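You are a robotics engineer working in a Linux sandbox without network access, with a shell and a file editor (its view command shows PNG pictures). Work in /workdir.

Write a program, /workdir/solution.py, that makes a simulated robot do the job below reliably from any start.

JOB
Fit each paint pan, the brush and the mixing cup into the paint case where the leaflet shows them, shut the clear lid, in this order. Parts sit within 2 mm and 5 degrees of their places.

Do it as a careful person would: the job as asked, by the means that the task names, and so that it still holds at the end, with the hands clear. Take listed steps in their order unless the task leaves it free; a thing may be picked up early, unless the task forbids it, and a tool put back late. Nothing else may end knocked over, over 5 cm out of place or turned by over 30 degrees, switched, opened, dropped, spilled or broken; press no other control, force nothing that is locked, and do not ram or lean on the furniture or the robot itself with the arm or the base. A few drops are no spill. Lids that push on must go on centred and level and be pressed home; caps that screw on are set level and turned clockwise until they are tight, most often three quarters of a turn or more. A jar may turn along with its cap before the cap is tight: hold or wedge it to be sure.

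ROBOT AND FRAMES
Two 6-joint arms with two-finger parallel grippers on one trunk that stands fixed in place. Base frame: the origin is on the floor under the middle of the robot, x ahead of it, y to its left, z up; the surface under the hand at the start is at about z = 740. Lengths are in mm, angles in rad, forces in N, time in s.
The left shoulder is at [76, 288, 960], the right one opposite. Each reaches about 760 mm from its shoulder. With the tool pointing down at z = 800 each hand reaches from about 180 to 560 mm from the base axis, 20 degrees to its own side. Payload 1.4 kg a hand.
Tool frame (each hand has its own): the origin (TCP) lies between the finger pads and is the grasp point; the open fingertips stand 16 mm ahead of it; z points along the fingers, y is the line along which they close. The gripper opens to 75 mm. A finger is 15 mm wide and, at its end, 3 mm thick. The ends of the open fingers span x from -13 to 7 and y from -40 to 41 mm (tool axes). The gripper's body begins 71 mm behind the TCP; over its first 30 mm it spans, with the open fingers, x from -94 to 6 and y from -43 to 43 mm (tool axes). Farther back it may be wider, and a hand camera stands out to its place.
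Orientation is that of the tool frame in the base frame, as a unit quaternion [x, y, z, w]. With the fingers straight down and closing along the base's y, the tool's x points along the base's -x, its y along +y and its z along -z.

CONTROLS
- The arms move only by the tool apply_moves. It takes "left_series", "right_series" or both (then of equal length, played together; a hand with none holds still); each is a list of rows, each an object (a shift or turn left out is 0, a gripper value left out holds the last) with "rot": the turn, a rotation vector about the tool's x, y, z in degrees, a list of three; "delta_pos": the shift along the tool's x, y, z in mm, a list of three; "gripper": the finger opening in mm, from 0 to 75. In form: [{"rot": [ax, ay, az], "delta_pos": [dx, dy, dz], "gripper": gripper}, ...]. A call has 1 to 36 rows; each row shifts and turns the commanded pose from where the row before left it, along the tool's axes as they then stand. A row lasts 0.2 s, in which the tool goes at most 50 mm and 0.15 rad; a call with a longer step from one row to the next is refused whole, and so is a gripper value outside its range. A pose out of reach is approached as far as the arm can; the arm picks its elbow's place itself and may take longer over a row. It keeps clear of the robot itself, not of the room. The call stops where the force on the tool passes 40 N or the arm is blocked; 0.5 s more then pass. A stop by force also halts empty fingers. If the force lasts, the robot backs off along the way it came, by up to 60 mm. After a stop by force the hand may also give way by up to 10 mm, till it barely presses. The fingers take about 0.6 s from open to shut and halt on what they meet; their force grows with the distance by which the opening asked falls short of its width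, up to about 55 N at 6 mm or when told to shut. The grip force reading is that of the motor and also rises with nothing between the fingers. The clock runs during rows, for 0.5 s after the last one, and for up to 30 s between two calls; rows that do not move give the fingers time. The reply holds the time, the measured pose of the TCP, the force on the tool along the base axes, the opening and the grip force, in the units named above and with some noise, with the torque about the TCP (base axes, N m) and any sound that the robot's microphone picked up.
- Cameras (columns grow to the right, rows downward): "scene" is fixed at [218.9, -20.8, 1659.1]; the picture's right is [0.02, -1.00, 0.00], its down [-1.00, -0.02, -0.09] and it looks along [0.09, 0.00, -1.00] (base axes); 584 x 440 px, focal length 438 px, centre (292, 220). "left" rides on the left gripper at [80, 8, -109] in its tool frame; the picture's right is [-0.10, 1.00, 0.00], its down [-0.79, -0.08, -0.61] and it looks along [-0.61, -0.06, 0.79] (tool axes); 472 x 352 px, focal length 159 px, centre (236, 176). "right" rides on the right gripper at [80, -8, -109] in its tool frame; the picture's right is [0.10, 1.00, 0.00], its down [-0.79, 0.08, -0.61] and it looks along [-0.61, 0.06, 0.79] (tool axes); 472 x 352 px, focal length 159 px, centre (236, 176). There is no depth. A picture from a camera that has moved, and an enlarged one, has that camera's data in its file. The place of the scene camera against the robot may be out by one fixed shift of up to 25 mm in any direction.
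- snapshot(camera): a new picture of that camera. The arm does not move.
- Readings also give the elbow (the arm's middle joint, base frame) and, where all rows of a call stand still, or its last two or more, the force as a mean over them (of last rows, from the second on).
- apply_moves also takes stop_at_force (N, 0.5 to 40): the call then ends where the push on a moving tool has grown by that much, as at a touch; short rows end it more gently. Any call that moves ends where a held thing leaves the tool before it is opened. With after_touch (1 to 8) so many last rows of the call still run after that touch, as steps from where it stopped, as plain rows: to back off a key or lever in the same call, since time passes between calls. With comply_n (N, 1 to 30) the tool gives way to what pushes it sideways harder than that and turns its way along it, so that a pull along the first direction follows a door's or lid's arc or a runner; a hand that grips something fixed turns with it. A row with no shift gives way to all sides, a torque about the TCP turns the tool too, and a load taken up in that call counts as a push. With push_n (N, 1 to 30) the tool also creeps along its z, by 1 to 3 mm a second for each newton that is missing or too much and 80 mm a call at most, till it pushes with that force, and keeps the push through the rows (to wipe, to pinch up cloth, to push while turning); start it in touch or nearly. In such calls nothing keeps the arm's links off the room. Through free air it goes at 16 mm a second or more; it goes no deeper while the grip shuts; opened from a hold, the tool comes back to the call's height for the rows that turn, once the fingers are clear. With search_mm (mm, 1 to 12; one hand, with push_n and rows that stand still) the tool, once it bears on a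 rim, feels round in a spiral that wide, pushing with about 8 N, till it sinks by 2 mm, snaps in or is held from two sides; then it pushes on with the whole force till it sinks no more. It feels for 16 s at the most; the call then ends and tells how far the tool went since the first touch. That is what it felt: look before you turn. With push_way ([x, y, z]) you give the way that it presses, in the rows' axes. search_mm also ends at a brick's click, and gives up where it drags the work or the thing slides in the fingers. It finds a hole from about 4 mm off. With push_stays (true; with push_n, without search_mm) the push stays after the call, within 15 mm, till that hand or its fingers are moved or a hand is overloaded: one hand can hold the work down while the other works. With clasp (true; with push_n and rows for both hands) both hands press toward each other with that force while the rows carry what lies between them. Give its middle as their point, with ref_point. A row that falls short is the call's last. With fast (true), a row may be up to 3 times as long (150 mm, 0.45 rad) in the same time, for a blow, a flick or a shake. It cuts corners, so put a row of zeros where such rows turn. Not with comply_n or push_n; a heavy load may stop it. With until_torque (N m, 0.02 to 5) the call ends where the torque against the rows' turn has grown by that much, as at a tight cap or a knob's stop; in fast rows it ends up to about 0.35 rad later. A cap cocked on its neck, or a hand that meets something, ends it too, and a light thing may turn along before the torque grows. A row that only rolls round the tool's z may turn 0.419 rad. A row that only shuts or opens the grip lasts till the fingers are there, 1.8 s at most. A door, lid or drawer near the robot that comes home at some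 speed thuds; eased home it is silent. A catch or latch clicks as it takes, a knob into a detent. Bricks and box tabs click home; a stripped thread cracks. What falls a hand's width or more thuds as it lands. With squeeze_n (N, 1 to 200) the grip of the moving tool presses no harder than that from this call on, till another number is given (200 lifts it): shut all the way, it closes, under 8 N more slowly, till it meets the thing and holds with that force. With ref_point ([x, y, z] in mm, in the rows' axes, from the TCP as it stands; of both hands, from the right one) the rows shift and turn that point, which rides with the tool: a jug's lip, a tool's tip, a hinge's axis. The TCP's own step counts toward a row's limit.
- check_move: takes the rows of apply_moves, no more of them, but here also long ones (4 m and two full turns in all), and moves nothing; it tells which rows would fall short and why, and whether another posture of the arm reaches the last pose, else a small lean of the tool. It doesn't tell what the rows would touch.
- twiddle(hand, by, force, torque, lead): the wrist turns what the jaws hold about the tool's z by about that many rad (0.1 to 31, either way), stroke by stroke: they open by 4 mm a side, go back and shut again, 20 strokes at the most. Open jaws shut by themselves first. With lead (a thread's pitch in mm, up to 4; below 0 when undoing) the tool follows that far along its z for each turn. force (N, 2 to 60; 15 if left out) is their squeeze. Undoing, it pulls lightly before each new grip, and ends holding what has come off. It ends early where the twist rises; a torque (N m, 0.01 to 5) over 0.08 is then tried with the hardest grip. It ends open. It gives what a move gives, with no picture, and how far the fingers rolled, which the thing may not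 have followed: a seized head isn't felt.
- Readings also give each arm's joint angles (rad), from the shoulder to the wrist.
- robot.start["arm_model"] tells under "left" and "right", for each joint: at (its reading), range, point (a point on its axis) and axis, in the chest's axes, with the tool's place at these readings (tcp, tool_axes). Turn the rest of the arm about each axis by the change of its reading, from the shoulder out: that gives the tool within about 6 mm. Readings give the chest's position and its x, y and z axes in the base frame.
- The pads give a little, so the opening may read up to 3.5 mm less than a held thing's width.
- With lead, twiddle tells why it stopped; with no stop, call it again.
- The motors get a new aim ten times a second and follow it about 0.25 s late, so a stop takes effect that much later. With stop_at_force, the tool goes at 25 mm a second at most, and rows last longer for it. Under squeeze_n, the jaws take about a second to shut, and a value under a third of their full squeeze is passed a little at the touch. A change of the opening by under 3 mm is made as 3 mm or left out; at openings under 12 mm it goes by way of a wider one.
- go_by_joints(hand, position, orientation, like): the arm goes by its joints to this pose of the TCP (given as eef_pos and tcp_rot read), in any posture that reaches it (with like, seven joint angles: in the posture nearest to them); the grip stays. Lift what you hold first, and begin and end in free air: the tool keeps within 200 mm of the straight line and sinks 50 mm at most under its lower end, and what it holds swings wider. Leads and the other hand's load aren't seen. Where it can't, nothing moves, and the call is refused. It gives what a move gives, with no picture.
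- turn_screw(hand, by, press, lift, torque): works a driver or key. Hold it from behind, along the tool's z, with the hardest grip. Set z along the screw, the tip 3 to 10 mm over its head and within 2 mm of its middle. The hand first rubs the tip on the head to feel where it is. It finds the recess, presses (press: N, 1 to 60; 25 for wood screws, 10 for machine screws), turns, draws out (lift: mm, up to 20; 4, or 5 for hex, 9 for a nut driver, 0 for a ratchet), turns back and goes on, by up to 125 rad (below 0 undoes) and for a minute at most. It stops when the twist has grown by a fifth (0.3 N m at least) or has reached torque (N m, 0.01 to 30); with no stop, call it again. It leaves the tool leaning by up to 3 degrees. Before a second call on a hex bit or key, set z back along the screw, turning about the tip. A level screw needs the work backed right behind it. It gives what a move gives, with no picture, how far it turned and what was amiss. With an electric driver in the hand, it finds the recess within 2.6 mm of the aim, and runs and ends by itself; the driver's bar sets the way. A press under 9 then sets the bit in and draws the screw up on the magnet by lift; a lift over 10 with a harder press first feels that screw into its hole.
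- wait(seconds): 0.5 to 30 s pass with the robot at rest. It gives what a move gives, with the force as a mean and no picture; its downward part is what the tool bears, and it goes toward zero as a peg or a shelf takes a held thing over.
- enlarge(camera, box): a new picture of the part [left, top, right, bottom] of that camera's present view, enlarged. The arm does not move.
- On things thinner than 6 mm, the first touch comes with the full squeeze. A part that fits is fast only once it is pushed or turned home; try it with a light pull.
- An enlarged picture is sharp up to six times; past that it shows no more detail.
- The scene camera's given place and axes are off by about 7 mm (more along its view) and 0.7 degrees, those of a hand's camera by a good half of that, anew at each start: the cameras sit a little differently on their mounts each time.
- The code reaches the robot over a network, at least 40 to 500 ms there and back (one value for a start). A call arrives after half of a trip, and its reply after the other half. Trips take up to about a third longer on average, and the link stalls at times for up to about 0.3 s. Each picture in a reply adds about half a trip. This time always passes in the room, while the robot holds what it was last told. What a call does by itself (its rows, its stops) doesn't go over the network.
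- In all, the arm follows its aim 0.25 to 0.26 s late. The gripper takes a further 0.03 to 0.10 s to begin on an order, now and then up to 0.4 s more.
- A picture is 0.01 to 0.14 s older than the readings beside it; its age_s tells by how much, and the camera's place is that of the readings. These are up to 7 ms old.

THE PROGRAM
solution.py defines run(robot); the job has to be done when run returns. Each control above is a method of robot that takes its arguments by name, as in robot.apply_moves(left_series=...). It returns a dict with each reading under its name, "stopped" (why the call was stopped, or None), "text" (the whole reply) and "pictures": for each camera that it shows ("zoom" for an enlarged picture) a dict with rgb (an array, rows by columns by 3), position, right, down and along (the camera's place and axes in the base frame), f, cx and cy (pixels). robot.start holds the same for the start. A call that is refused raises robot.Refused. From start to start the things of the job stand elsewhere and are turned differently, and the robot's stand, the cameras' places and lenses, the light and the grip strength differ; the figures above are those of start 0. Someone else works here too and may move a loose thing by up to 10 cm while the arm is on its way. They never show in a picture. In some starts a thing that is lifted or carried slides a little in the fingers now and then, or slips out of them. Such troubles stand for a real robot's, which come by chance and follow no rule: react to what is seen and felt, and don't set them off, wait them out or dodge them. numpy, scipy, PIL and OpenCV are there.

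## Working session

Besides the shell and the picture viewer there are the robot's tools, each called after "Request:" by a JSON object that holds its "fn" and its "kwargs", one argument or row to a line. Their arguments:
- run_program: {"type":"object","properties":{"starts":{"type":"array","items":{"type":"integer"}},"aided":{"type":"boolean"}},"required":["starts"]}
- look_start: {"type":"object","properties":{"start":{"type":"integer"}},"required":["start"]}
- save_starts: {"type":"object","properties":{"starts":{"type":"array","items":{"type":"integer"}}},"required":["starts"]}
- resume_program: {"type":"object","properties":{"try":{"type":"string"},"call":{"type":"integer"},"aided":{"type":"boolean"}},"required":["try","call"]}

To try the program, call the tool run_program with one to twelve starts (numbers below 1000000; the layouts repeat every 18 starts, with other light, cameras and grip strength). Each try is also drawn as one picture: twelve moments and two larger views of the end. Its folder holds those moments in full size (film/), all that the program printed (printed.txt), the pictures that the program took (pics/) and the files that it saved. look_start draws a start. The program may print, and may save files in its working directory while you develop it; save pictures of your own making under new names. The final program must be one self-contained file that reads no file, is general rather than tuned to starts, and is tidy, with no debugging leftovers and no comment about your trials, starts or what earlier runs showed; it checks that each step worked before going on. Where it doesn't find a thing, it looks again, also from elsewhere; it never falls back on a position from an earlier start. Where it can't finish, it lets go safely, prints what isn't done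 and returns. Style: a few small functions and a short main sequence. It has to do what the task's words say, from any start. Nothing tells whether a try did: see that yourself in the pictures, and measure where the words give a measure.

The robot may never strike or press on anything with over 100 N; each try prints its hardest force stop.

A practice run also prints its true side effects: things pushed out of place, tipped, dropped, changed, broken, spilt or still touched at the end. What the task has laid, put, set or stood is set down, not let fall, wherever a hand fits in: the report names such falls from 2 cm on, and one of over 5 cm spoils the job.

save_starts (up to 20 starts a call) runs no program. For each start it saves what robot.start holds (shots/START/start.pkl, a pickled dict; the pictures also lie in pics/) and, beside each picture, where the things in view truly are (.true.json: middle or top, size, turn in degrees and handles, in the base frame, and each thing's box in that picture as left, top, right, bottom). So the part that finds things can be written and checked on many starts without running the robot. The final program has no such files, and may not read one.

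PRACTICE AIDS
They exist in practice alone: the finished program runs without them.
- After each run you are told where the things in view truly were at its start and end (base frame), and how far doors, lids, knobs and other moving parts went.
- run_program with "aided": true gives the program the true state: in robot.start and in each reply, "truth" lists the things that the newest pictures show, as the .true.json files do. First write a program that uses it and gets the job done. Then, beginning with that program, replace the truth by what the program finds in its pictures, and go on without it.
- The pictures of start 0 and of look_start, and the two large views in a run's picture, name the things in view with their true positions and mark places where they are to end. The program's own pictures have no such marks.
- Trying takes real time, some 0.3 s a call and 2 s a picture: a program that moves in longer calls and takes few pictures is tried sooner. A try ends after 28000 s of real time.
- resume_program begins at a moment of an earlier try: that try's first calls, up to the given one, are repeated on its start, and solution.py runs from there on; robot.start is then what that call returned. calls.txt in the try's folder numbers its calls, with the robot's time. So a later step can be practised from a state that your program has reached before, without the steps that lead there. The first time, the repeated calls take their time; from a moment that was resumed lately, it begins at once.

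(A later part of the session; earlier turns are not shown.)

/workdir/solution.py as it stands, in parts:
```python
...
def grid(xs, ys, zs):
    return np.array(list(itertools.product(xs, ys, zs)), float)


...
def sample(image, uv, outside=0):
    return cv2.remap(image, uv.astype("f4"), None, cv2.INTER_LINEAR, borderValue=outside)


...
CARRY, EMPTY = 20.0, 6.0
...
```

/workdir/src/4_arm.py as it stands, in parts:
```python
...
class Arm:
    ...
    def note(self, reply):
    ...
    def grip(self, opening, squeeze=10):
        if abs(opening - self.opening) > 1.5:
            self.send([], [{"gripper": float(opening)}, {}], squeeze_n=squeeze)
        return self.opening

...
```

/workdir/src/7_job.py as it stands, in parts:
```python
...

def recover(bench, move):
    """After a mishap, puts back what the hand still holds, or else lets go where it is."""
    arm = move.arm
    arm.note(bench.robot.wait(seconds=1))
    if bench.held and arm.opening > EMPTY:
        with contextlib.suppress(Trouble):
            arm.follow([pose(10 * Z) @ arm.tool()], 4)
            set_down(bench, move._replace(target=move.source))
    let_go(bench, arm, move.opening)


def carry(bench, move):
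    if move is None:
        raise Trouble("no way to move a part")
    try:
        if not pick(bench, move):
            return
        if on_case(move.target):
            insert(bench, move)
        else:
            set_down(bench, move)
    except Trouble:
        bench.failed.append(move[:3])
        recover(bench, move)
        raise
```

```bash
cd /workdir && cat src/4_*.py src/5_*.py
```

```text
# ---------------------------------------------------------------- an arm

ELBOW_BENT, ELBOW_STRETCHED = 0.55, 0.3
FRICTION = np.array([0.35, 1.1, 0.6, 0.6, 0.6, 0.5]) * DEG


def hand_bodies(opening):
    """The fingers, the gripper's body and its motor as convex bodies in the tool frame."""
    fingers = [np.r_[grid([-8, 7.5], [s * (opening / 2 + 1.5), s * (opening / 2 + 4.5)], [16.5]),
                     grid([-90, 8], [s * (opening / 2 + 1.5), s * (opening / 2 + 23)], [-63])] for s in (-1, 1)]
    return fingers + [grid([-108, 8], [-62, 62], [-95, -60]), grid([-75, -10], [-32, 32], [-120, -95])]


@functools.cache
def hand_points(opening):
    """Points on the fingers, the body, the wrist and the camera in the tool frame, and the extra room each needs."""
    rows, half = [], max(43, opening / 2 + 24)
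    for z in (16, 12, 6, 0, -7, -14, -24, -34, -44, -54):
        back, thick = np.interp(z, [-54, -44, -34, 16], [-97, -72, -57, -7]), np.interp(z, [-63, -24, -4, 16], [22, 12, 6.5, 3.5])
        faces = np.outer([-1, 1], [opening / 2, opening / 2 + thick]).ravel()
        rows.append(grid(np.linspace(back, 6.5, 3 - int(back / 14)), faces, [z]))
    rows += [grid(np.linspace(-105, 7, 8), np.linspace(-half, half, 6), [-62, -95]),
             grid([70, 88, 105], [-24, 0, 24], [-140, -105]), grid([10, 30, 50], [-12, 12], [-120])]
    rows += [ring(np.array([-44, 0, z]), 32 if z > -200 else 50, 1, 10)[:, 0] for z in range(-115, -290, -25)]
    points = np.concatenate(rows)
    return points, np.clip(-0.06 * points[:, 2], 0, 5)


def camera_pose(picture):
    axes = np.column_stack([picture["right"], picture["down"], picture["along"]])
    return pose(picture["position"], Rotation.from_matrix(axes).as_matrix())


class Arm:
    """One arm, with a running estimate of how its true pose differs from its readings."""
    BASE, OFFSET, SAG, PLAY, MOUNT, LOCAL = (slice(0, 4), slice(4, 10), slice(10, 14), slice(14, 17),
                                             slice(17, 20), slice(20, 26))
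    DOUBT = np.r_[8, 8, 3, np.r_[1, 1, 1.5, 1.5, 2.5, 2.5, 2.5, 0.7, 0.7, 2, 3, [0.15] * 3, [0.5] * 3, [0.12] * 6] * DEG]

    def __init__(self, robot, side, origin):
        self.robot, self.side, self.origin = robot, side, np.array(origin, float)
        self.sign, self.parked, self.visited = 1 if side == "left" else -1, False, []
        self.chain = Chain(robot.start["arm_model"][side], robot.start["chest position"])
        self.fix, self.doubt = np.zeros(26), np.diag(self.DOUBT ** 2)
        self.spare = np.array([[0.1, -0.1], [0.1, -0.1], [ELBOW_BENT, -0.1], [0.1, -0.1], [0.1, -0.1], [0.1, -0.1]])
        self.note(robot.start)
        self.mount = inv(self.read) @ camera_pose(robot.start["pictures"][side])
        self.note(robot.wait(seconds=0.5))
        self.command, self.goal, self.looked_from, self.way = self.read, self.q, self.q, np.ones(6)
        self.lag = {way: way * FRICTION for way in (-1, 1)}

    def note(self, reply):
        value = lambda name: reply[f"{self.side}_{name}"]
        self.read = pose(value("eef_pos"), Rotation.from_quat(value("tcp_rot")).as_matrix())
        self.opening, self.reply = value("opening"), reply
        q = np.array(value("joint angles"))[Chain.JOINTS]
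        J, T = self.chain.jacobian(q), self.chain.forward(q)
        miss = np.r_[self.read[:3, 3] - T[:3, 3], rotvec(self.read[:3, :3] @ T[:3, :3].T)]
        weight = np.array([4e-5] * 3 + [1] * 3)
        self.q = q + np.linalg.solve((J.T * weight) @ J + np.eye(6), (J.T * weight) @ miss)

    def nearness(self, q):
        return np.exp(-(norm(q - self.looked_from) / 0.3) ** 2)

    def tool(self, q=None, fix=None, way=None):
        """The true pose of the tool at these joint readings."""
        q, fix, way = (own if given is None else given for given, own in ((q, self.q), (fix, self.fix), (way, self.way)))
        links = self.chain.links(q)
        weight_at = put(links[-1], self.chain.wrist - 50 * Z)
        true = q + fix[self.OFFSET] + fix[self.LOCAL] * self.nearness(q)
        true[:3] += fix[self.PLAY] * way[:3]
        true[1:5] += fix[self.SAG] * [(L[:3, :3] @ a) @ cross(Z, weight_at - put(L, p)) / 300 for L, a, p
                                      in zip(links[1:5], self.chain.axis[1:5], self.chain.point[1:5])]
        return pose(fix[:3], rot(Z * fix[3])) @ pose(-self.origin) @ self.chain.forward(true)

    def camera(self, fix=None):
        return self.tool(fix=fix) @ self.mount @ pose(R=rot((self.fix if fix is None else fix)[self.MOUNT]))

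    def joints(self, T, way=None, spare=1.0):
        """Joint readings at which the tool truly has this pose, or None if that is out of easy reach."""
        asked = pose(self.origin) @ T
        q = self.chain.solve(asked)
        q = self.chain.solve(pose([-25, 0, 0]) @ asked) if q is None else q
        for _ in range(3):
            if q is not None:
                q = self.chain.solve(self.chain.forward(q) @ inv(self.tool(q, way=way)) @ T)
        return q if self.easy(q, spare) and self.trunk_gap(q) > 10 * spare else None

    def trunk_gap(self, q, opening=52):
        """The hand's distance from the robot's body as the robot judges it, by its readings."""
        return TRUNK.hand_gap(self.chain.forward(q), opening)

    def easy(self, q, spare=1.0):
        low, high = (self.chain.range + spare * self.spare).T
        return q is not None and (low < q).all() and (q < high).all()

    def strain(self, q):
        """Grows as the joints near the ends of their ranges."""
        low, high = (self.chain.range + self.spare).T
        return 3 * np.exp(-np.minimum(q - low, high - q) / 0.3).sum()

    def bearing(self, point):
        return np.arctan2(*(point + self.origin - self.chain.point[0])[1::-1])

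    def line(self, a, b):
        """Joint angles on the way from a to b, along which the tool's height changes evenly if it can."""
        shares = np.linspace(0, 1, int(abs(b - a).max() / 0.035) + 2)[1:]
        heights = np.interp(shares, [0, 1], [self.chain.forward(q)[2, 3] for q in (a, b)])
        plain, level = [a + (b - a) * s for s in shares], []
        for q, height in zip(plain, heights):
            T = self.chain.forward(q)
            level.append(self.chain.solve(pose(Z * (height - T[2, 3])) @ T))
            if not self.easy(level[-1], 0.6):
                return plain
        return level

    def send(self, aims, extra=(), **options):
        """Commands these joint angles one after the other."""
        rows, self.heard = [], ""
        for aim in aims:
            T = self.chain.forward(aim)
            step, self.command = twist(inv(self.command) @ T), T
            n = int(max(norm(step[:3]) / 45, norm(step[3:]) / 0.14)) + 1
            rows += [{"delta_pos": (step[:3] @ rot(step[3:] * k / n) / n).tolist(), "rot": (step[3:] / n / DEG).tolist()}
                     for k in range(n)]
        rows += extra
        for first in range(0, len(rows), 36):
            try:
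                self.note(self.robot.apply_moves(**{f"{self.side}_series": rows[first:first + 36]}, **options))
                self.heard, why = self.heard + self.reply["text"], self.reply["stopped"]
            except self.robot.Refused as refusal:
                why = str(refusal)
            if why:
                self.resume()
                raise Trouble(f"the {self.side} arm was stopped: {why}")

    def resume(self):
        """Commands the pose that is read, so that the commanded pose is known: at the start and after a stop."""
        self.command, like = self.read, np.insert(self.q, 2, 0).tolist()
        try:
            self.note(self.robot.go_by_joints(hand=self.side, position=self.read[:3, 3].tolist(), like=like,
                                              orientation=Rotation.from_matrix(self.read[:3, :3]).as_quat().tolist()))
        except self.robot.Refused:
            pass

    def lead(self, way):
        return ((1 + way) * self.lag[1] + (1 - way) * self.lag[-1]) / 2

    def travel(self, legs, learn=0.0, start=None):
        """Goes along legs of (joint angles, mm a row), leading each joint by the lag that its friction gives it."""
        q, aims, slid = self.q if start is None else start, [], np.zeros(6)
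        for goal, pace in legs:
            way = np.where(abs(goal - q) > 0.1 * DEG, np.sign(goal - q), self.way)
            motion = self.chain.jacobian(q) @ (goal - q)
            n = int(max(norm(motion[:3]), 250 * norm(motion[3:]), 150 * abs(goal - q).max()) / pace) + 1
            aims += [q + (goal - q) * k / n + self.lead(way) for k in range(int((way == self.way).all()), n + 1)]
            slid = slid * (way == self.way) + abs(goal - q)
            q, self.goal, self.way = goal, goal, way
        self.send(aims, [{}])
        for way in (-1, 1):
            taught = learn * (self.way == way) * (slid > 0.5 * DEG)
            self.lag[way] += taught * np.clip(q - self.q, -DEG, DEG)

    def aim(self, T, way=None):
        """Joint readings for this pose; at the edge of the arm's reach the hand leans a little about its fingertips."""
        tip, across = put(T, 16 * Z), rot(Z * self.bearing(T[:3, 3])) @ Y
        for lean in sorted(range(-8, 9), key=abs):
            R = rot(across * lean * DEG)
            q = self.joints(pose(tip - R @ tip, R) @ T, way, 0.4)
            if q is not None:
                return q
        raise Trouble("a pose is out of reach")

    def follow(self, poses, pace):
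        self.travel([(self.aim(T), pace) for T in poses])

    def lower(self, T, learn=0.4):
        """Comes down to a pose with a run-up for every joint, which makes the stop repeatable."""
        run = self.aim(T) - self.aim(pose(12 * Z) @ T)
        moves = abs(run) > 0.25 * DEG
        way = np.where(moves, np.sign(run), 1.0)
        low = self.aim(T, way)
        back = low - way * np.maximum(abs(run), 0.8 * DEG)
        self.travel([(back, 10), (np.where(moves, back, low), 2.5), (low, 2.5)], learn)

    def steady(self):
        """Draws the command back to within the joints' friction, so that they creep no further."""
        self.send([self.chain.solve(self.command) - 0.6 * self.way * FRICTION])

    def flex(self, shift):
        """The turn of the soft wrist that would shift the tool sideways, and so pushes lightly; and the rise it brings."""
        J = self.chain.jacobian(self.q)
        turn = np.r_[0, 0, 0, np.linalg.solve(J[:2, 3:5], shift[:2]), 0]
        return turn, J[2] @ turn

    def relax(self):
        """Takes the push off the joints little by little, all but a slight one downward from the shoulder."""
        self.send(np.linspace(self.goal + self.lead(self.way), self.q + self.lead(np.eye(6)[1]), 7)[1:])

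    def grip(self, opening, squeeze=10):
        if abs(opening - self.opening) > 1.5:
            self.send([], [{"gripper": float(opening)}, {}], squeeze_n=squeeze)
        return self.opening

    def picture(self, at=None, half=80.0):
        """A view from the hand, enlarged so that it shows half mm to each side of a point if one is given."""
        if at is None:
            picture = self.robot.snapshot(camera=self.side)["pictures"][self.side]
        else:
            whole = self.robot.start["pictures"][self.side]
            size, P = np.array(whole["rgb"].shape[1::-1]), put(inv(self.camera()), at)
            reach = size * np.clip(whole["f"] * half / max(P[2], 1) / size[0], 1 / 12, 1 / 2)
            middle = np.clip(whole["f"] * P[:2] / max(P[2], 1) + [whole["cx"], whole["cy"]], reach, size - reach)
            picture = self.robot.enlarge(camera=self.side, box=np.r_[middle - reach, middle + reach].tolist())["pictures"]["zoom"]
        view = View(picture, self.camera())
        view.free = view.without([put(self.tool(), body) for body in hand_bodies(self.opening)])
        return view

    def calibrate(self, view, covered=()):
        """Corrects the estimate, and the view's pose, by the case if the view shows it."""
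        free, fade = view.without(covered), np.ones(26)
        if view.shows(CASE_EDGES[:, 0], free).sum() < 60:
            return False
        fade[self.LOCAL] = self.nearness(self.q)
        self.fix, self.looked_from = self.fix * fade, self.q
        self.doubt = self.doubt * np.outer(fade, fade) + np.diag((1 - fade ** 2) * self.DOUBT ** 2)
        H = self.sensitivity()
        doubt = H @ self.doubt @ H.T + spread(0.5, 0.5, 0.1, 0.1)
        found = find_case(view, doubt, free)
        if found is None:
            return False
        view.camera, before = inv(found[0]) @ view.camera, self.fix
        for _ in range(3):
            H = self.sensitivity()
            gain = self.doubt @ H.T @ np.linalg.inv(H @ self.doubt @ H.T + found[1] + spread(0.15, 0.15, 0.03, 0.03))
            self.fix = before + gain @ (twist(view.camera @ inv(self.camera())) + H @ (self.fix - before))
        self.doubt = self.doubt - gain @ H @ self.doubt
        return True

    def sensitivity(self):
        back = inv(self.camera())
        return np.array([twist(self.camera(self.fix + 1e-4 * d) @ back) for d in np.eye(26)]).T * 1e4

    def measure_fingers(self, views):
        """Sets the camera's place on the hand by the open fingertips, if they stand out in these views from different poses."""
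        tips = np.array([[6.0, s * (self.opening / 2 + 1.8), 15.5] for s in (-1, 1)])
        light, view = np.max([v.rgb.max(2) for v in views], 0), views[0]
        mount = self.mount @ pose(R=rot(self.fix[self.MOUNT]))
        dark = cv2.morphologyEx((light < 0.55 * np.median(light[:40]) + 15).astype("u1"), cv2.MORPH_OPEN, np.ones((3, 3)))
        rays, middle = [], dark.shape[1] // 2
        for first, half in ((0, dark[:, :middle]), (middle, dark[:, middle:])):
            labels = cv2.connectedComponents(half)[1]
            rows, columns = np.nonzero(labels == np.argmax(np.bincount(labels[half > 0], minlength=1)))
            apex = np.array([first + columns[rows <= rows.min() + 2].mean(), rows.min()])
            around = sample(light, apex + np.r_[grid(range(-12, 13, 3), [-4, -8], [0]), grid([-15, 15], [0, 3], [0])][None, :, :2])
            if around.min() < 1.5 * sample(light, apex + [[[0, 6]]]).max():
                return False
            rays.append(mount[:3, :3] @ np.r_[(apex - view.centre) / view.f, 1])
        depths = np.linalg.lstsq(np.column_stack([-rays[0], rays[1]]), tips[1] - tips[0], rcond=None)[0]
        place = np.mean(tips - depths[:, None] * rays, 0)
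        if norm(place - self.mount[:3, 3]) > 30 or norm(np.diff(tips - depths[:, None] * rays, axis=0)) > 3:
            return False
        self.mount[:3, 3] = place
        return True


# ---------------------------------------------------------------- the bench, and ways through it

CARRY, EMPTY = 20.0, 6.0
LEANS = (0, -12, 12, -22, 22, -30, 30, -36, 36, 42)
WALLS = [((-46, -120, TABLE), (46, 120, FLOOR)), ((-4, -120, TABLE), (50, 120, 0)), ((-46, -120, TABLE), (-43, 120, 0)),
         ((-46, 110, TABLE), (0, 120, 0)), ((-46, -120, TABLE), (0, -54, 0)), ((-33, 35, TABLE), (-13, 41, 3))]
WOODWORK = [((x - 20, y - 19, TABLE), (x + 20, y + 19, -10)) for x in (-41.5, 41.5) for y in (-114, 114)] + [
    ((-139, -64, TABLE), (-111, 24, -11)), ((-135, -62, TABLE), (-115, -54, 4)), ((-135, 14, TABLE), (-115, 22, 4))]
STAND = [((-300, -450, 790), (165, 450, 864))] + [((-50, y - 62, 864), (126, y + 62, 1060)) for y in (-300, 300)]
TOP = ((-232, -560), (400, 560))


class Room:
    """Boxes to keep clear of, each given by a frame and two corners in it."""

    def __init__(self, boxes):
        self.frames = np.array([inv(T @ pose(np.add(low, high) / 2)) for T, low, high in boxes])
        self.halves = np.array([[np.subtract(high, low) / 2] for _, low, high in boxes])

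    def distances(self, points):
        inside = points @ self.frames[:, :3, :3].transpose(0, 2, 1) + self.frames[:, None, :3, 3]
        return (abs(inside) - self.halves).max(2)

    def gap(self, points, extra=0.0):
        return (self.distances(points) - extra).min()

    def drop(self, points):
        """How far the points can sink."""
        return next(depth for depth in itertools.count() if self.gap(points - depth * Z) < 0.5)

    def beside(self, points):
        """The gap to all but the first box, which is the table."""
        return self.distances(points)[1:].min()

    def hand_gap(self, T, opening, load=None):
        points, extra = hand_points(2 * round(opening / 2))
        gap = self.gap(put(T, points), extra)
        return gap if load is None else min(gap, self.gap(put(T, load)))


TRUNK = Room([(np.eye(4), *corners) for corners in STAND])


class Bench:
    """The two arms, and what is known of the things before them."""

    def __init__(self, robot):
        self.robot, self.origin = robot, find_origin(robot)
        self.arms = [Arm(robot, side, self.origin) for side in ("left", "right")]
        self.parts, self.sharpness, self.seats, self.last_seen, self.done = {}, {}, {}, {}, set()
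        self.lid, self.leaflet, self.held, self.failed = LID_OPEN, None, None, []

    def room(self, without=(), lid=None):
        own, base = np.eye(4), pose(-self.origin)
        boxes = [(own, (-900, -900, -99), (900, 900, TABLE))] + [(base, *corners) for corners in STAND]
        boxes += [(own, *corners) for corners in WALLS + WOODWORK]
        boxes += [(T, kind_of(name).low, kind_of(name).high) for name, T in self.parts.items() if name not in without]
        if "lid" not in without:
            hinged = lid_pose(self.lid if lid is None else lid)
            boxes += [(hinged, (-96, -122, -1), (0, 122, 14)), (hinged, (-104, -22, 2), (-90, 22, 14))]
        if self.leaflet is None:
            return Room(boxes + [(pose([80, 0, TABLE]) @ SHEET, (0, -400, -200), (305, 400, 0))])
        return Room(boxes + [(self.leaflet @ SHEET, (-10, -216, -150), (310, 216, 4))])

    def covers(self):
        """What hides the table or could be taken for a part, as convex bodies."""
        return [put(self.leaflet @ SHEET, grid(np.linspace(0, 305, 9), np.linspace(-212, 212, 12), [0])),
                put(lid_pose(self.lid), LABEL_EDGES[:, 0])] + [grid(*zip(*corners)) for corners in WOODWORK]

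    def calibrate(self, arm, view):
        near = [kind_of(name).corners(T, 1.0) for name, T in self.parts.items() if norm(T[:2, 3]) < 220]
        held = [kind_of(self.held[0]).corners(arm.tool() @ self.held[1], 4.0)] if self.held else []
        return arm.calibrate(view, near + held)

    def notice(self, view, sought=None):
        """Notes the loose parts that the view shows, if they are new, have moved or show more sharply than before."""
        free = view.without(self.covers())
        for name, T, sharpness in spot(view, free):
            near = [other for other, P in self.parts.items() if norm(P[:3, 3] - T[:3, 3]) < 16]
            taken = name in self.done or self.held and name == self.held[0]
            on_table = (TOP[0] < T[:2, 3]).all() and (T[:2, 3] < TOP[1]).all() and not on_case(T)
            if taken or not (on_table or name == sought and on_case(T)) or set(near) - {name}:
                continue
            moved = not near and (name not in self.parts or view.shows(self.parts[name][None, :3, 3], free)[0])
            if moved or sharpness > self.sharpness[name]:
                self.parts[name], self.sharpness[name] = T, sharpness

    def forget(self, name):
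        if name in self.parts:
            self.last_seen[name] = self.parts.pop(name)[:3, 3]

    def go(self, arm, goal):
        """Takes the arm to these joint angles, round what is in the way, once the other is out of its way."""
        for other in self.arms:
            if other is not arm:
                self.park(other)
        self.drive(arm, goal)

    def park(self, arm):
        if not arm.parked:
            self.drive(arm, arm.aim(pose(np.array([300, 400 * arm.sign, 980]) - self.origin, downward())))
            arm.parked = True

    def drive(self, arm, goal):
        load = None
        if self.held:
            kind = kind_of(self.held[0])
            load = put(self.held[1], grid(*(np.linspace(a, b, int((b - a) / 13) + 2) for a, b in zip(kind.low, kind.high))))
        arm.parked = False
        for stretch in route(arm, goal, self.room(), load):
            arm.travel([(q, 22) for q in stretch], learn=0.3)
        if abs(arm.q - goal).max() > 5 * DEG:
            arm.resume()
            raise Trouble("the arm did not arrive")
        if self.held and arm.opening < EMPTY:
            raise Trouble(f"the {self.held[0]} part has left the hand")

    def hover(self, arm, T):
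        """Goes to a tool pose and notes what shows from there."""
        self.go(arm, arm.aim(T))
        view = arm.picture()
        self.calibrate(arm, view)
        self.notice(view)

    def look(self, arm, points, distance, normal=Z):
        """Goes to where the hand's camera sees the points, and takes a picture."""
        self.go(arm, vantage(arm, self.room(), np.array(points, float), distance, normal))
        arm.grip(75)
        arm.visited.append(arm.q)
        return arm.picture()


def find_origin(robot):
    """Where the case stands in the base frame; if the first pictures don't show it, the hands move apart for new ones."""
    middle, pictures = np.array([470.0, 0.0, 740 - TABLE]), robot.start["pictures"]
    for repeat in range(3):
        if repeat:
            robot.apply_moves(left_series=[{"delta_pos": [0, 10, 0]}] * 5, right_series=[{"delta_pos": [0, -10, 0]}] * 5)
            pictures = {camera: robot.snapshot(camera=camera)["pictures"][camera] for camera in pictures}
        views = [View(picture, pose(-middle) @ camera_pose(picture)) for picture in pictures.values()]
        cases = [find_case(view, spread(80 + 30 * repeat, 12, 2.5, 5 + 3 * repeat), view.free) for view in views]
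        if any(cases):
            return middle + np.median([case[0][:3, 3] for case in cases if case], 0) * [1, 1, 0]
    raise Trouble("the paint case is not in sight")


def route(arm, goal, room, load):
    """Stretches of joint angles that lead to the goal in free air; a load is kept low if that can be done."""
    gap = lambda q: min(room.hand_gap(arm.tool(q), arm.opening, load), arm.trunk_gap(q, arm.opening) + 4)
    least = min(7.0, gap(arm.q) - 1.5, gap(goal) - 1.5)

    def clear(a, b):
        line = arm.line(a, b)
        return line if all(gap(q) > least for q in line[::4] + line) else None

    direct = clear(arm.q, goal)
    if direct:
        return [direct]
    ends, trees = np.array([arm.tool(q)[:3, 3] for q in (arm.q, goal)]), ([], [])
    length = lambda q: np.linalg.norm(arm.tool(q)[:3, 3] - ends, axis=1).sum() + 40 * (norm(q - arm.q) + norm(q - goal))
    for rise in (40, 120, 200) if load is None else (0, 0, 10, 60, 150):
        vias = []
        for _ in range(120):
            T = arm.tool(arm.q + RANDOM.uniform() * (goal - arm.q))
            shift = [*RANDOM.normal(0, RANDOM.choice([20, 60, 120]), 2), ends[:, 2].max() - T[2, 3] + RANDOM.uniform(0, rise)]
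            q = arm.joints(pose(T[:3, 3] + shift, rot(RANDOM.normal(0, [0.12, 0.12, 0.4])) @ T[:3, :3]))
            vias += [q] if q is not None and gap(q) > 12 else []
        for q in sorted(vias, key=length)[:40]:
            first, last = clear(arm.q, q), clear(q, goal)
            if first and last:
                return [first, last]
            for own, line in enumerate((first, last)):
                if line:
                    trees[own].append((q, line))
                    for other, rest in sorted(trees[1 - own], key=lambda node: norm(node[0] - q))[:2]:
                        middle = clear(other, q) if own else clear(q, other)
                        if middle:
                            return [rest, middle, line] if own else [line, middle, rest]
    raise Trouble("no free way")


def vantage(arm, room, points, distance, normal):
    """Joint angles from which the camera sees most of the points, face on, and not from where it has looked before."""
    view, centre, options = View(arm.robot.start["pictures"][arm.side], arm.mount), points.mean(0), []
    free = view.without(hand_bodies(75))
    for _ in range(1200):
        R = downward(arm.bearing(centre) + RANDOM.uniform(-1.8, 1.8), RANDOM.uniform(-0.3, 1.0))
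        R = rot(cross(-Z, rot(Z * arm.bearing(centre)) @ X) * -RANDOM.uniform(-0.7, 0.1)) @ R
        ray = R @ arm.mount[:3, :3] @ [RANDOM.uniform(-0.8, 0.8), RANDOM.uniform(-0.7, 0), 1]
        T = pose(centre - distance * RANDOM.uniform(0.9, 1.15) * ray / norm(ray) - R @ arm.mount[:3, 3], R)
        q = arm.chain.solve(pose(arm.origin) @ T)
        if arm.easy(q, 1.5):
            stale = max([np.exp(-(norm(q - old) / 0.7) ** 2) for old in arm.visited], default=0)
            seen = view.shows(put(inv(T), points), free).mean()
            options.append((seen - 0.7 * normal @ ray / norm(ray) - 0.4 * stale - 0.06 * norm(q - arm.q), T))
    for _, T in sorted(options, key=lambda option: -option[0]):
        if room.hand_gap(T, 75) > 25 and arm.joints(T) is not None:
            return arm.joints(T)
    raise Trouble("no place to look from")
```

```bash
cd /workdir && cat src/6_*.py; sed -n 110,175p runs/047_start143/log.txt | cut -c1-220
```

```text
# ---------------------------------------------------------------- looking round

def survey(bench):
    """Calibrates both arms by the case, reads the leaflet and notes where the parts lie."""
    views = [view for arm in bench.arms for view in learn_arm(bench, arm)]
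    for arm in sorted(bench.arms * 3, key=lambda arm: arm.parked):
        order = study_leaflet(bench, arm)
        if order:
            break
    else:
        raise Trouble("the leaflet could not be read")
    bench.seats = {**dict(zip(order, POCKETS)), "brush": BRUSH_SEAT, "cup": CUP_SEAT}
    for view in views:
        bench.notice(view)
    for name in PARTS:
        with contextlib.suppress(Trouble):
            search(bench, name)


def learn_arm(bench, arm):
    """Looks at the case from three poses; returns the views."""
    arm.resume()
    views, fingers = [], [arm.picture(put(arm.tool(), 5 * Z), 60)]
    for distance in (260, 220, 180) * 4:
        view = bench.look(arm, CASE_EDGES[::12, 0], distance)
        if fingers:
            fingers.append(arm.picture(put(arm.tool(), 5 * Z), 60))
            fingers = [] if arm.measure_fingers(fingers) else fingers
            view.camera = arm.camera()
        views += [view] if not fingers and bench.calibrate(arm, view) else []
        if len(views) == 3:
            return views
    raise Trouble(f"the {arm.side} camera could not be matched to the case")


def study_leaflet(bench, arm):
    """Notes where the leaflet stands; returns the order of the colours in it, or None."""
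    foot, facing = bench.leaflet, rot(-Y * 25 * DEG) @ Z
    if foot is None:
        sheet = put(pose([150, 0, TABLE]) @ SHEET, grid([20, 60, 120, 200], np.linspace(-200, 200, 7), [0]))
        view = bench.look(arm, np.r_[sheet, CASE_EDGES[::25, 0]], 310, facing)
        foot = find_leaflet(view) if bench.calibrate(arm, view) else None
    else:
        view = bench.look(arm, np.r_[put(foot @ DRAWING, 1.3 * CASE_EDGES[::12, 0]), CASE_EDGES[::60, 0]], 260, facing)
        bench.calibrate(arm, view)
    if foot is None:
        return None
    close = arm.picture(put(foot, DRAWING[:3, 3]), 120)
    bench.leaflet = find_drawing(close, foot)
    if bench.leaflet is None:
        return None
    bench.notice(view)
    return read_leaflet(close, bench.leaflet)


def search(bench, name):
    """Looks over the table, outward from where the part was last seen or from the case, until it is found."""
    near = bench.last_seen.get(name, np.zeros(3))
    regions = [[*near[:2], TABLE]] * (name in bench.last_seen) + grid([-130, 20, 160], range(-400, 401, 160), [TABLE]).tolist()
    for centre in np.array(sorted(regions, key=lambda p: norm(p[:2] - near[:2]))):
        if name in bench.parts:
            return
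        arm = min(bench.arms, key=lambda a: norm((centre + a.origin - a.chain.point[0])[:2]) + 120 * a.parked)
        with contextlib.suppress(Trouble):
            view = bench.look(arm, centre + grid([-80, 0, 80], [-90, 0, 90], [0]), 240)
            bench.calibrate(arm, view)
            bench.notice(view, name)
            bench.notice(arm.picture(centre, 150), name)
    if name not in bench.parts:
        raise Trouble(f"the {name} part is not in sight")


def close_view(bench, arm, name, T):
    """An enlarged view of a part that is thought to have this pose."""
    view = arm.picture(put(T, kind_of(name).patch.mean(0) - 10 * Z), max(63, 2 * kind_of(name).high[0]))
    bench.calibrate(arm, view)
    return view


def examine(view, name, guess, doubt, afresh=False):
    """The part's pose near where it is thought to be, or None; afresh, its colour and its ends are checked too."""
    kind = kind_of(name)
    sunk = np.clip(-guess[2, 3], 0, -FLOOR) * (norm(guess[:2, 3] - CUP_SEAT[:2, 3]) < 5)
    shifts = grid(range(-20, 21, 4) if kind is BRUSH else (-4, 0, 4), (-4, 0, 4), [0])
    fits = [refine(view, kind, guess @ pose(shift), doubt, 3, sunk=sunk) for shift in shifts]
    fits = [(share - 0.08 * norm(T[:3, 3] - guess[:3, 3]) / max(kind.high), T)
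            for T, seen, share in fits if seen == name or not afresh]
    share, T = max(fits, key=lambda fit: fit[0], default=(0, None))
    if share < 0.6:
        return None
    return bristles_first(view, T @ pose(20 * X)) if kind is BRUSH and afresh and not on_case(T) else T
[666s #85]    sight_held purple [ 20.3 -42.1  -5.7] yaw -89.9 tilt [-1.3  2.2] | guess [ 20.2 -42.2  -5.6] sh 1.00 op 35.1 true [ 20. -41.  -7.] yaw -90.0 tilt 3.0
[673s #86]    in_seat purple [ 20.4 -42.   -6.8] yaw 90.1 tilt [-0.  -0.2] | guess [ 20.  -42.   -6.5] sh 0.96 op 44.1 true [ 21. -42.  -7.] yaw -90.0 tilt 0.0
[673s #86] MOVE brown left w36 o52 lean 30 tip 7.5 rest 3.2 [-49. 190. -16.] -> [ 20. -70.  -6.] -90
[689s #88]    sight_loose brown [-46.4 191.2 -15.8] yaw 49.0 tilt [-0.  0.] | guess [-48.5 190.5 -16. ] sh 1.00 op 52.0 true [-46. 191. -16.] yaw 49.0 tilt 0.0
[693s #88]        lower want [-51.7 185.2   9. ] got [-52.4 184.4   8.5] F [0.6, 0.4, 3.4]
[694s #89]    sight_loose brown [-45.1 190.8 -15.1] yaw 49.2 tilt [-0.3 -0.1] | guess [-46.4 191.2 -15.8] sh 1.00 op 52.0 true [-46. 191. -16.] yaw 49.0 tilt 0.0
[700s #89]   route 2 [array([-40., 114.,  42.]), array([ 20., -58.,  42.])] 0.4s
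[714s #91]    sight_held brown [ 26.1 -71.3  22.5] yaw -90.6 tilt [-7.2 10.4] | guess [ 25.9 -71.1  22.3] sh 1.00 op 35.1 true [ 26. -70.  18.] yaw -91.0 tilt 12.0
[718s #91]        lower want [ 22.7 -71.7   2.1] got [ 23.3 -71.7   0.5] yaw -90.6 tilt [-6.7 10.1] F [0.4, 0.2, 2.7]
[720s #91]        slide_in want [ 10.6 -71.8   0.7] got [ 19.3 -72.9   0.1] yaw -90.6 tilt [-5.7 10.6] F [2.7, 1.2, 2.4]
[723s #91]        slide_in want [ 13.6 -57.7  -5.3] got [ 19.9 -71.2  -0.8] yaw -90.4 tilt [-5.9  9.9] F [-1.8, 1.3, 3.4]
[725s #91]        slide_in want [ 13.9 -62.5 -10.7] got [ 19.6 -72.2  -0.8] yaw -90.5 tilt [-5.9 10.1] F [-4.7, 3.1, 4.7]
[728s #91]        slide_in want [ 17.5 -67.5  -8.5] got [ 20.2 -69.9  -4.6] yaw -90.0 tilt [-5.2  2.3] F [-13.7, 5.8, 1.3]
[728s #92]    sight_held brown [ 20.4 -73.4  -4.6] yaw -91.1 tilt [-4.7  6.7] | guess [ 20.6 -69.7  -4.3] sh 0.70 op 35.1 true [ 19. -70.  -7.] yaw -90.0 tilt 6.0
[735s #93]    in_seat brown [ 20.3 -70.   -6.9] yaw 90.0 tilt [-0.1 -0.5] | guess [ 20.  -70.   -6.5] sh 0.99 op 44.1 true [ 21. -70.  -7.] yaw -90.0 tilt 0.0
[735s #93] MOVE black left w24 o40 lean 22 tip 7.5 rest 1 [-84.  65. -16.] -> [-120. -150.  -16.] -90
[774s #95]    sight_loose black [-83.8  64.9 -16. ] yaw -135.3 tilt [ 0.4 -0.3] | guess [-84.3  64.9 -16. ] sh 1.00 op 40.1 true [-83.  64. -16.] yaw 45.0 tilt 0.0
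[778s #95]        lower want [-87.9  69.1   9. ] got [-88.2  69.9   8.2] F [0.6, 0.9, 3.6]
[779s #96]    sight_loose black [-82.7  64.  -15.8] yaw -135.3 tilt [-0.3 -0. ] | guess [-83.7  64.8 -16. ] sh 0.97 op 40.1 true [-83.  64. -16.] yaw 45.0 tilt 0.0
[803s #97] MOVE black right w36 o52 lean -36 tip 7.5 rest 1 [-118. -151.  -16.] -> [ 20. -98.  -6.] -90
[828s #98]   cal right False [-0.  0. -0.  0.  0.  0.]
[828s #99]    sight_loose black [-118.9 -146.2  -17.6] yaw -90.0 tilt [-0.1 -0.4] | guess [-118.2 -150.6  -16. ] sh 1.00 op 52.0 true [-117. -149.  -16.] yaw 90.0 tilt 0.0
[833s #99]        lower want [-118.9 -155.6    7. ] got [-119.7 -155.9    3.1] F [-1.4, -1.8, 3.6]
[834s #100]    sight_loose black [-119.  -146.5  -18.3] yaw -90.2 tilt [-0.1 -0.2] | guess [-118.9 -146.2  -17.6] sh 1.00 op 52.0 true [-117. -149.  -16.] yaw 90.0 tilt 0.0
[838s #100]        lower want [-119.  -155.9    6.2] got [-118.8 -155.6    4.1] F [0.8, -0.8, 2.8]
[839s #101]    sight_loose black [-119.  -146.4  -18. ] yaw -90.2 tilt [-0.  -0.2] | guess [-119.  -146.5  -18.3] sh 1.00 op 52.0 true [-117. -149.  -16.] yaw 90.0 tilt 0.0
[843s #101]        lower want [-119.  -155.8    6.6] got [-120.5 -156.4    4.6] F [0.1, -1.4, 3.3]
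[844s #102]    sight_loose black [-118.9 -146.4  -18.1] yaw -90.2 tilt [-0.  -0.2] | guess [-119.  -146.4  -18. ] sh 1.00 op 52.0 true [-117. -149.  -16.] yaw 90.0 tilt 0.0
Trying again: the right arm was stopped: stopped in row 11 (right hand): the held thing left the tool; the commanded pose is now the measured one.
[856s #102] MOVE black left w36 o52 lean 36 tip 7.5 rest 3.2 [-119. -146.  -16.] -> [ 20. -98.  -6.] -90
[880s #104]    sight_loose black None | guess [-119.3 -146.5  -15.9] sh 0.07 op 52.0 true [-122. -176.  -16.] yaw 138.0 tilt 0.0
[882s #104] MOVE black left w36 o52 lean 36 tip 7.5 rest 3.2 [-123. -178.  -16.] -> [ 20. -98.  -6.] -90
[890s #106]    sight_loose black [-122.1 -176.3  -14.9] yaw -41.9 tilt [0.3 0. ] | guess [-122.7 -177.8  -16. ] sh 1.00 op 52.0 true [-122. -176.  -16.] yaw 138.0 tilt 0.0
[894s #106]        lower want [-129.1 -170.     9.7] got [-120.5 -168.9    4.8] F [0.9, 0.0, 4.0]
[895s #107]    sight_loose black [-122.1 -177.   -15.1] yaw -41.6 tilt [-0.1  0.3] | guess [-122.1 -176.3  -14.9] sh 1.00 op 52.0 true [-122. -176.  -16.] yaw 138.0 tilt 0.0
[899s #107]        lower want [-129.1 -170.7    9.5] got [-124.4 -171.2    6.5] F [0.1, 1.5, 3.1]
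[900s #108]    sight_loose black [-120.9 -176.3  -15.1] yaw -41.5 tilt [-0.1  0.3] | guess [-122.1 -177.   -15.1] sh 1.00 op 52.0 true [-122. -176.  -16.] yaw 138.0 tilt 0.0
[904s #108]        lower want [-128.  -170.     9.5] got [-123.8 -170.3    7.2] F [0.6, 1.0, 3.2]
[905s #109]    sight_loose black [-117.5 -170.6  -15.3] yaw -42.5 tilt [-0.   0.3] | guess [-120.9 -176.3  -15.1] sh 1.00 op 52.0 true [-118. -169.  -16.] yaw 137.0 tilt 0.0
Trying again: the arm did not arrive.
[942s #110] MOVE black right w36 o52 lean -36 tip 7.5 rest 3.2 [-129. -184.  -16.] -> [ 20. -98.  -6.] -90
[961s #111]   cal right True [ 1.6   8.24  4.45  1.08 -0.12  0.1 ]
[961s #112]    sight_loose black None | guess [-129.4 -183.5  -16. ] sh 0.28 op 52.0 true [-134. -185.  -16.] yaw 136.0 tilt 0.0
[964s #112] MOVE black left w36 o52 lean 36 tip 7.5 rest 3.2 [-135. -173.  -16.] -> [ 20. -98.  -6.] -90
[983s #114]    sight_loose black [-134.1 -185.   -15.2] yaw -44.0 tilt [0.1 0.2] | guess [-134.8 -173.4  -16. ] sh 1.00 op 52.0 true [-134. -185.  -16.] yaw 136.0 tilt 0.0
[985s #114] MOVE black left w36 o52 lean 36 tip 7.5 rest 3.2 [-134. -185.  -15.] -> [ 20. -98.  -6.] -90
[987s #116]    sight_loose black [-134.5 -184.9  -15.5] yaw -44.1 tilt [0.2 0.2] | guess [-134.1 -185.   -15.2] sh 1.00 op 52.0 true [-134. -185.  -16.] yaw 136.0 tilt 0.0
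[992s #116]        lower want [-141.3 -178.4    9.1] got [-147.8 -180.1   13.1] F [0.2, 1.5, 3.3]
[993s #117]    sight_loose black [-133.8 -186.1  -14.9] yaw -44.0 tilt [-0.1  0.5] | guess [-134.5 -184.9  -15.5] sh 1.00 op 52.0 true [-134. -185.  -16.] yaw 136.0 tilt 0.0
[997s #117]        lower want [-140.6 -179.5    9.7] got [-142.4 -182.1   14.7] F [0.8, 0.4, 3.5]
[998s #118]    sight_loose black [-134.  -186.   -14.9] yaw -44.1 tilt [0.  0.3] | guess [-133.8 -186.   -14.9] sh 1.00 op 52.0 true [-134. -185.  -16.] yaw 136.0 tilt 0.0
[1002s #118]        lower want [-140.7 -179.4    9.7] got [-143.2 -182.3   12.5] F [1.4, -0.4, 4.1]
[1003s #119]    sight_loose black [-133.6 -185.7  -14.8] yaw -44.0 tilt [-0.1  0.4] | guess [-134.  -185.9  -14.9] sh 1.00 op 52.0 true [-134. -185.  -16.] yaw 136.0 tilt 0.0
[1016s #121]    sight_held black [  23.2 -101.9   25.7] yaw -90.6 tilt [-6.8 10.3] | guess [  23.  -101.8   25.6] sh 1.00 op 34.9 true [  23. -100.   21.] yaw 90.0 tilt 12.0
[1020s #121]        lower want [ 22.7 -99.7   2.1] got [ 21.7 -99.8   4.4] yaw -90.5 tilt [-6.6  9.8] F [0.1, 0.8, 3.7]
[1022s #121]        slide_in want [ 10.4 -99.9  -1.7] got [  19.4 -100.    -1. ] yaw -90.6 tilt [-6.   9.9] F [1.7, 1.4, 1.7]
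[1024s #121]        slide_in want [ 13.3 -85.4  -9.6] got [ 20.7 -97.5  -3.2] yaw -90.1 tilt [-6.4  8.4] F [-6.0, 0.8, 2.1]
[1026s #121]        slide_in want [ 13.7 -90.5 -11.9] got [ 20.6 -98.6  -3.2] yaw -90.3 tilt [-6.3  8.6] F [0.7, 0.0, 3.4]
[1030s #121]        slide_in want [ 17.5 -95.5  -8.7] got [ 20.2 -99.4  -4.6] yaw -90.6 tilt [-5.2  2.7] F [-15.0, 5.6, 1.9]
[1030s #122]    sight_held black [ 20.4 -98.8  -4.9] yaw -90.7 tilt [-5.1  2.4] | guess [ 20.4 -98.8  -4.8] sh 1.00 op 34.9 true [ 20. -98.  -7.] yaw 90.0 tilt 6.0
[1036s #123]    in_seat black [ 19.9 -97.8  -6.5] yaw 90.0 tilt [-0.1 -0. ] | guess [ 20.  -98.   -6.5] sh 1.00 op 43.9 true [ 20. -98.  -7.] yaw 90.0 tilt 0.0
[1036s #123] MOVE brush left w12 o28 lean 12 tip -4 rest 1 [-142.  245.  -10.] -> [-23.  28.   2.] -90
[1048s #124]   cal left False [ 0. -0. -0.  0.  0.  0.]
[1048s #125]    sight_loose brush [-142.6  246.3  -10.1] yaw -58.2 tilt [-0.   0.1] | guess [-141.6  244.6  -10. ] sh 1.00 op 29.3 true [-142.  244.  -18.] yaw -58.0 tilt 127.0
[1052s #125]        lower want [-133.9  232.1    3. ] got [-135.4  231.2    3.4] F [0.2, 1.3, 2.1]
[1053s #126]    sight_loose brush [-141.5  246.   -10. ] yaw -58.2 tilt [-0.1  0.2] | guess [-142.6  246.3  -10.1] sh 0.99 op 29.3 true [-142.  244.  -18.] yaw -58.0 tilt 127.0
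```

```bash
cd /workdir && python - <<'E'
import re
p='src/4_arm.py'; s=open(p).read()
old='''            around = sample(light, apex + np.r_[grid(range(-12, 13, 3), [-4, -8], [0]), grid([-15, 15], [0, 3], [0])][None, :, :2])
            if around.min() < 1.5 * sample(light, apex + [[[0, 6]]]).max():
'''
new='''            if sample(light, apex + around).min() < 1.5 * sample(light, apex + [[[0, 6]]]).max():
'''
assert old in s
s=s.replace(old,new)
old='''        rays, middle = [], dark.shape[1] // 2
'''
new='''        around = np.r_[grid(range(-12, 13, 3), [-4, -8], [0]), grid([-15, 15], [0, 3], [0])][None, :, :2]
        rays, middle = [], dark.shape[1] // 2
'''
assert old in s
s=s.replace(old,new); open(p,'w').write(s)
p='src/7_job.py'; s=open(p).read()
old='''    """After a mishap, puts back what the hand still holds, or else lets go where it is."""
    arm = move.arm
    arm.note(bench.robot.wait(seconds=1))
    if bench.held and arm.opening > EMPTY:
'''
new='''    """After a mishap, puts back what the hand still holds, or else lets go; all mishaps but a slip count against the grip."""
    arm = move.arm
    arm.note(bench.robot.wait(seconds=1))
    slipped = bench.held and arm.opening < EMPTY
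    if not slipped:
        bench.failed.append(move[:3])
    if bench.held and not slipped:
'''
assert old in s
s=s.replace(old,new)
old='''        bench.failed.append(move[:3])
        recover(bench, move)
'''
assert old in s
s=s.replace(old,'''        recover(bench, move)
''')
open(p,'w').write(s)
E
cat src/[0-9]_*.py > solution.py && awk 'length>130' solution.py; python -c "import solution" && python -m pyflakes solution.py 2>/dev/null; md5sum solution.py; rm -rf src_new1; cp -r src src_new1; cp solution.py final_new1.py; grep -n "^def recover" -A16 solution.py
```

```text
301e6a51a92a9af3a5153d7dabde5507  solution.py
1325:def recover(bench, move):
1326-    """After a mishap, puts back what the hand still holds, or else lets go; all mishaps but a slip count against the grip."""
1327-    arm = move.arm
1328-    arm.note(bench.robot.wait(seconds=1))
1329-    slipped = bench.held and arm.opening < EMPTY
1330-    if not slipped:
1331-        bench.failed.append(move[:3])
1332-    if bench.held and not slipped:
1333-        with contextlib.suppress(Trouble):
1334-            arm.follow([pose(10 * Z) @ arm.tool()], 4)
1335-            set_down(bench, move._replace(target=move.source))
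1336-    let_go(bench, arm, move.opening)
1337-
1338-
1339-def carry(bench, move):
1340-    if move is None:
1341-        raise Trouble("no way to move a part")
```

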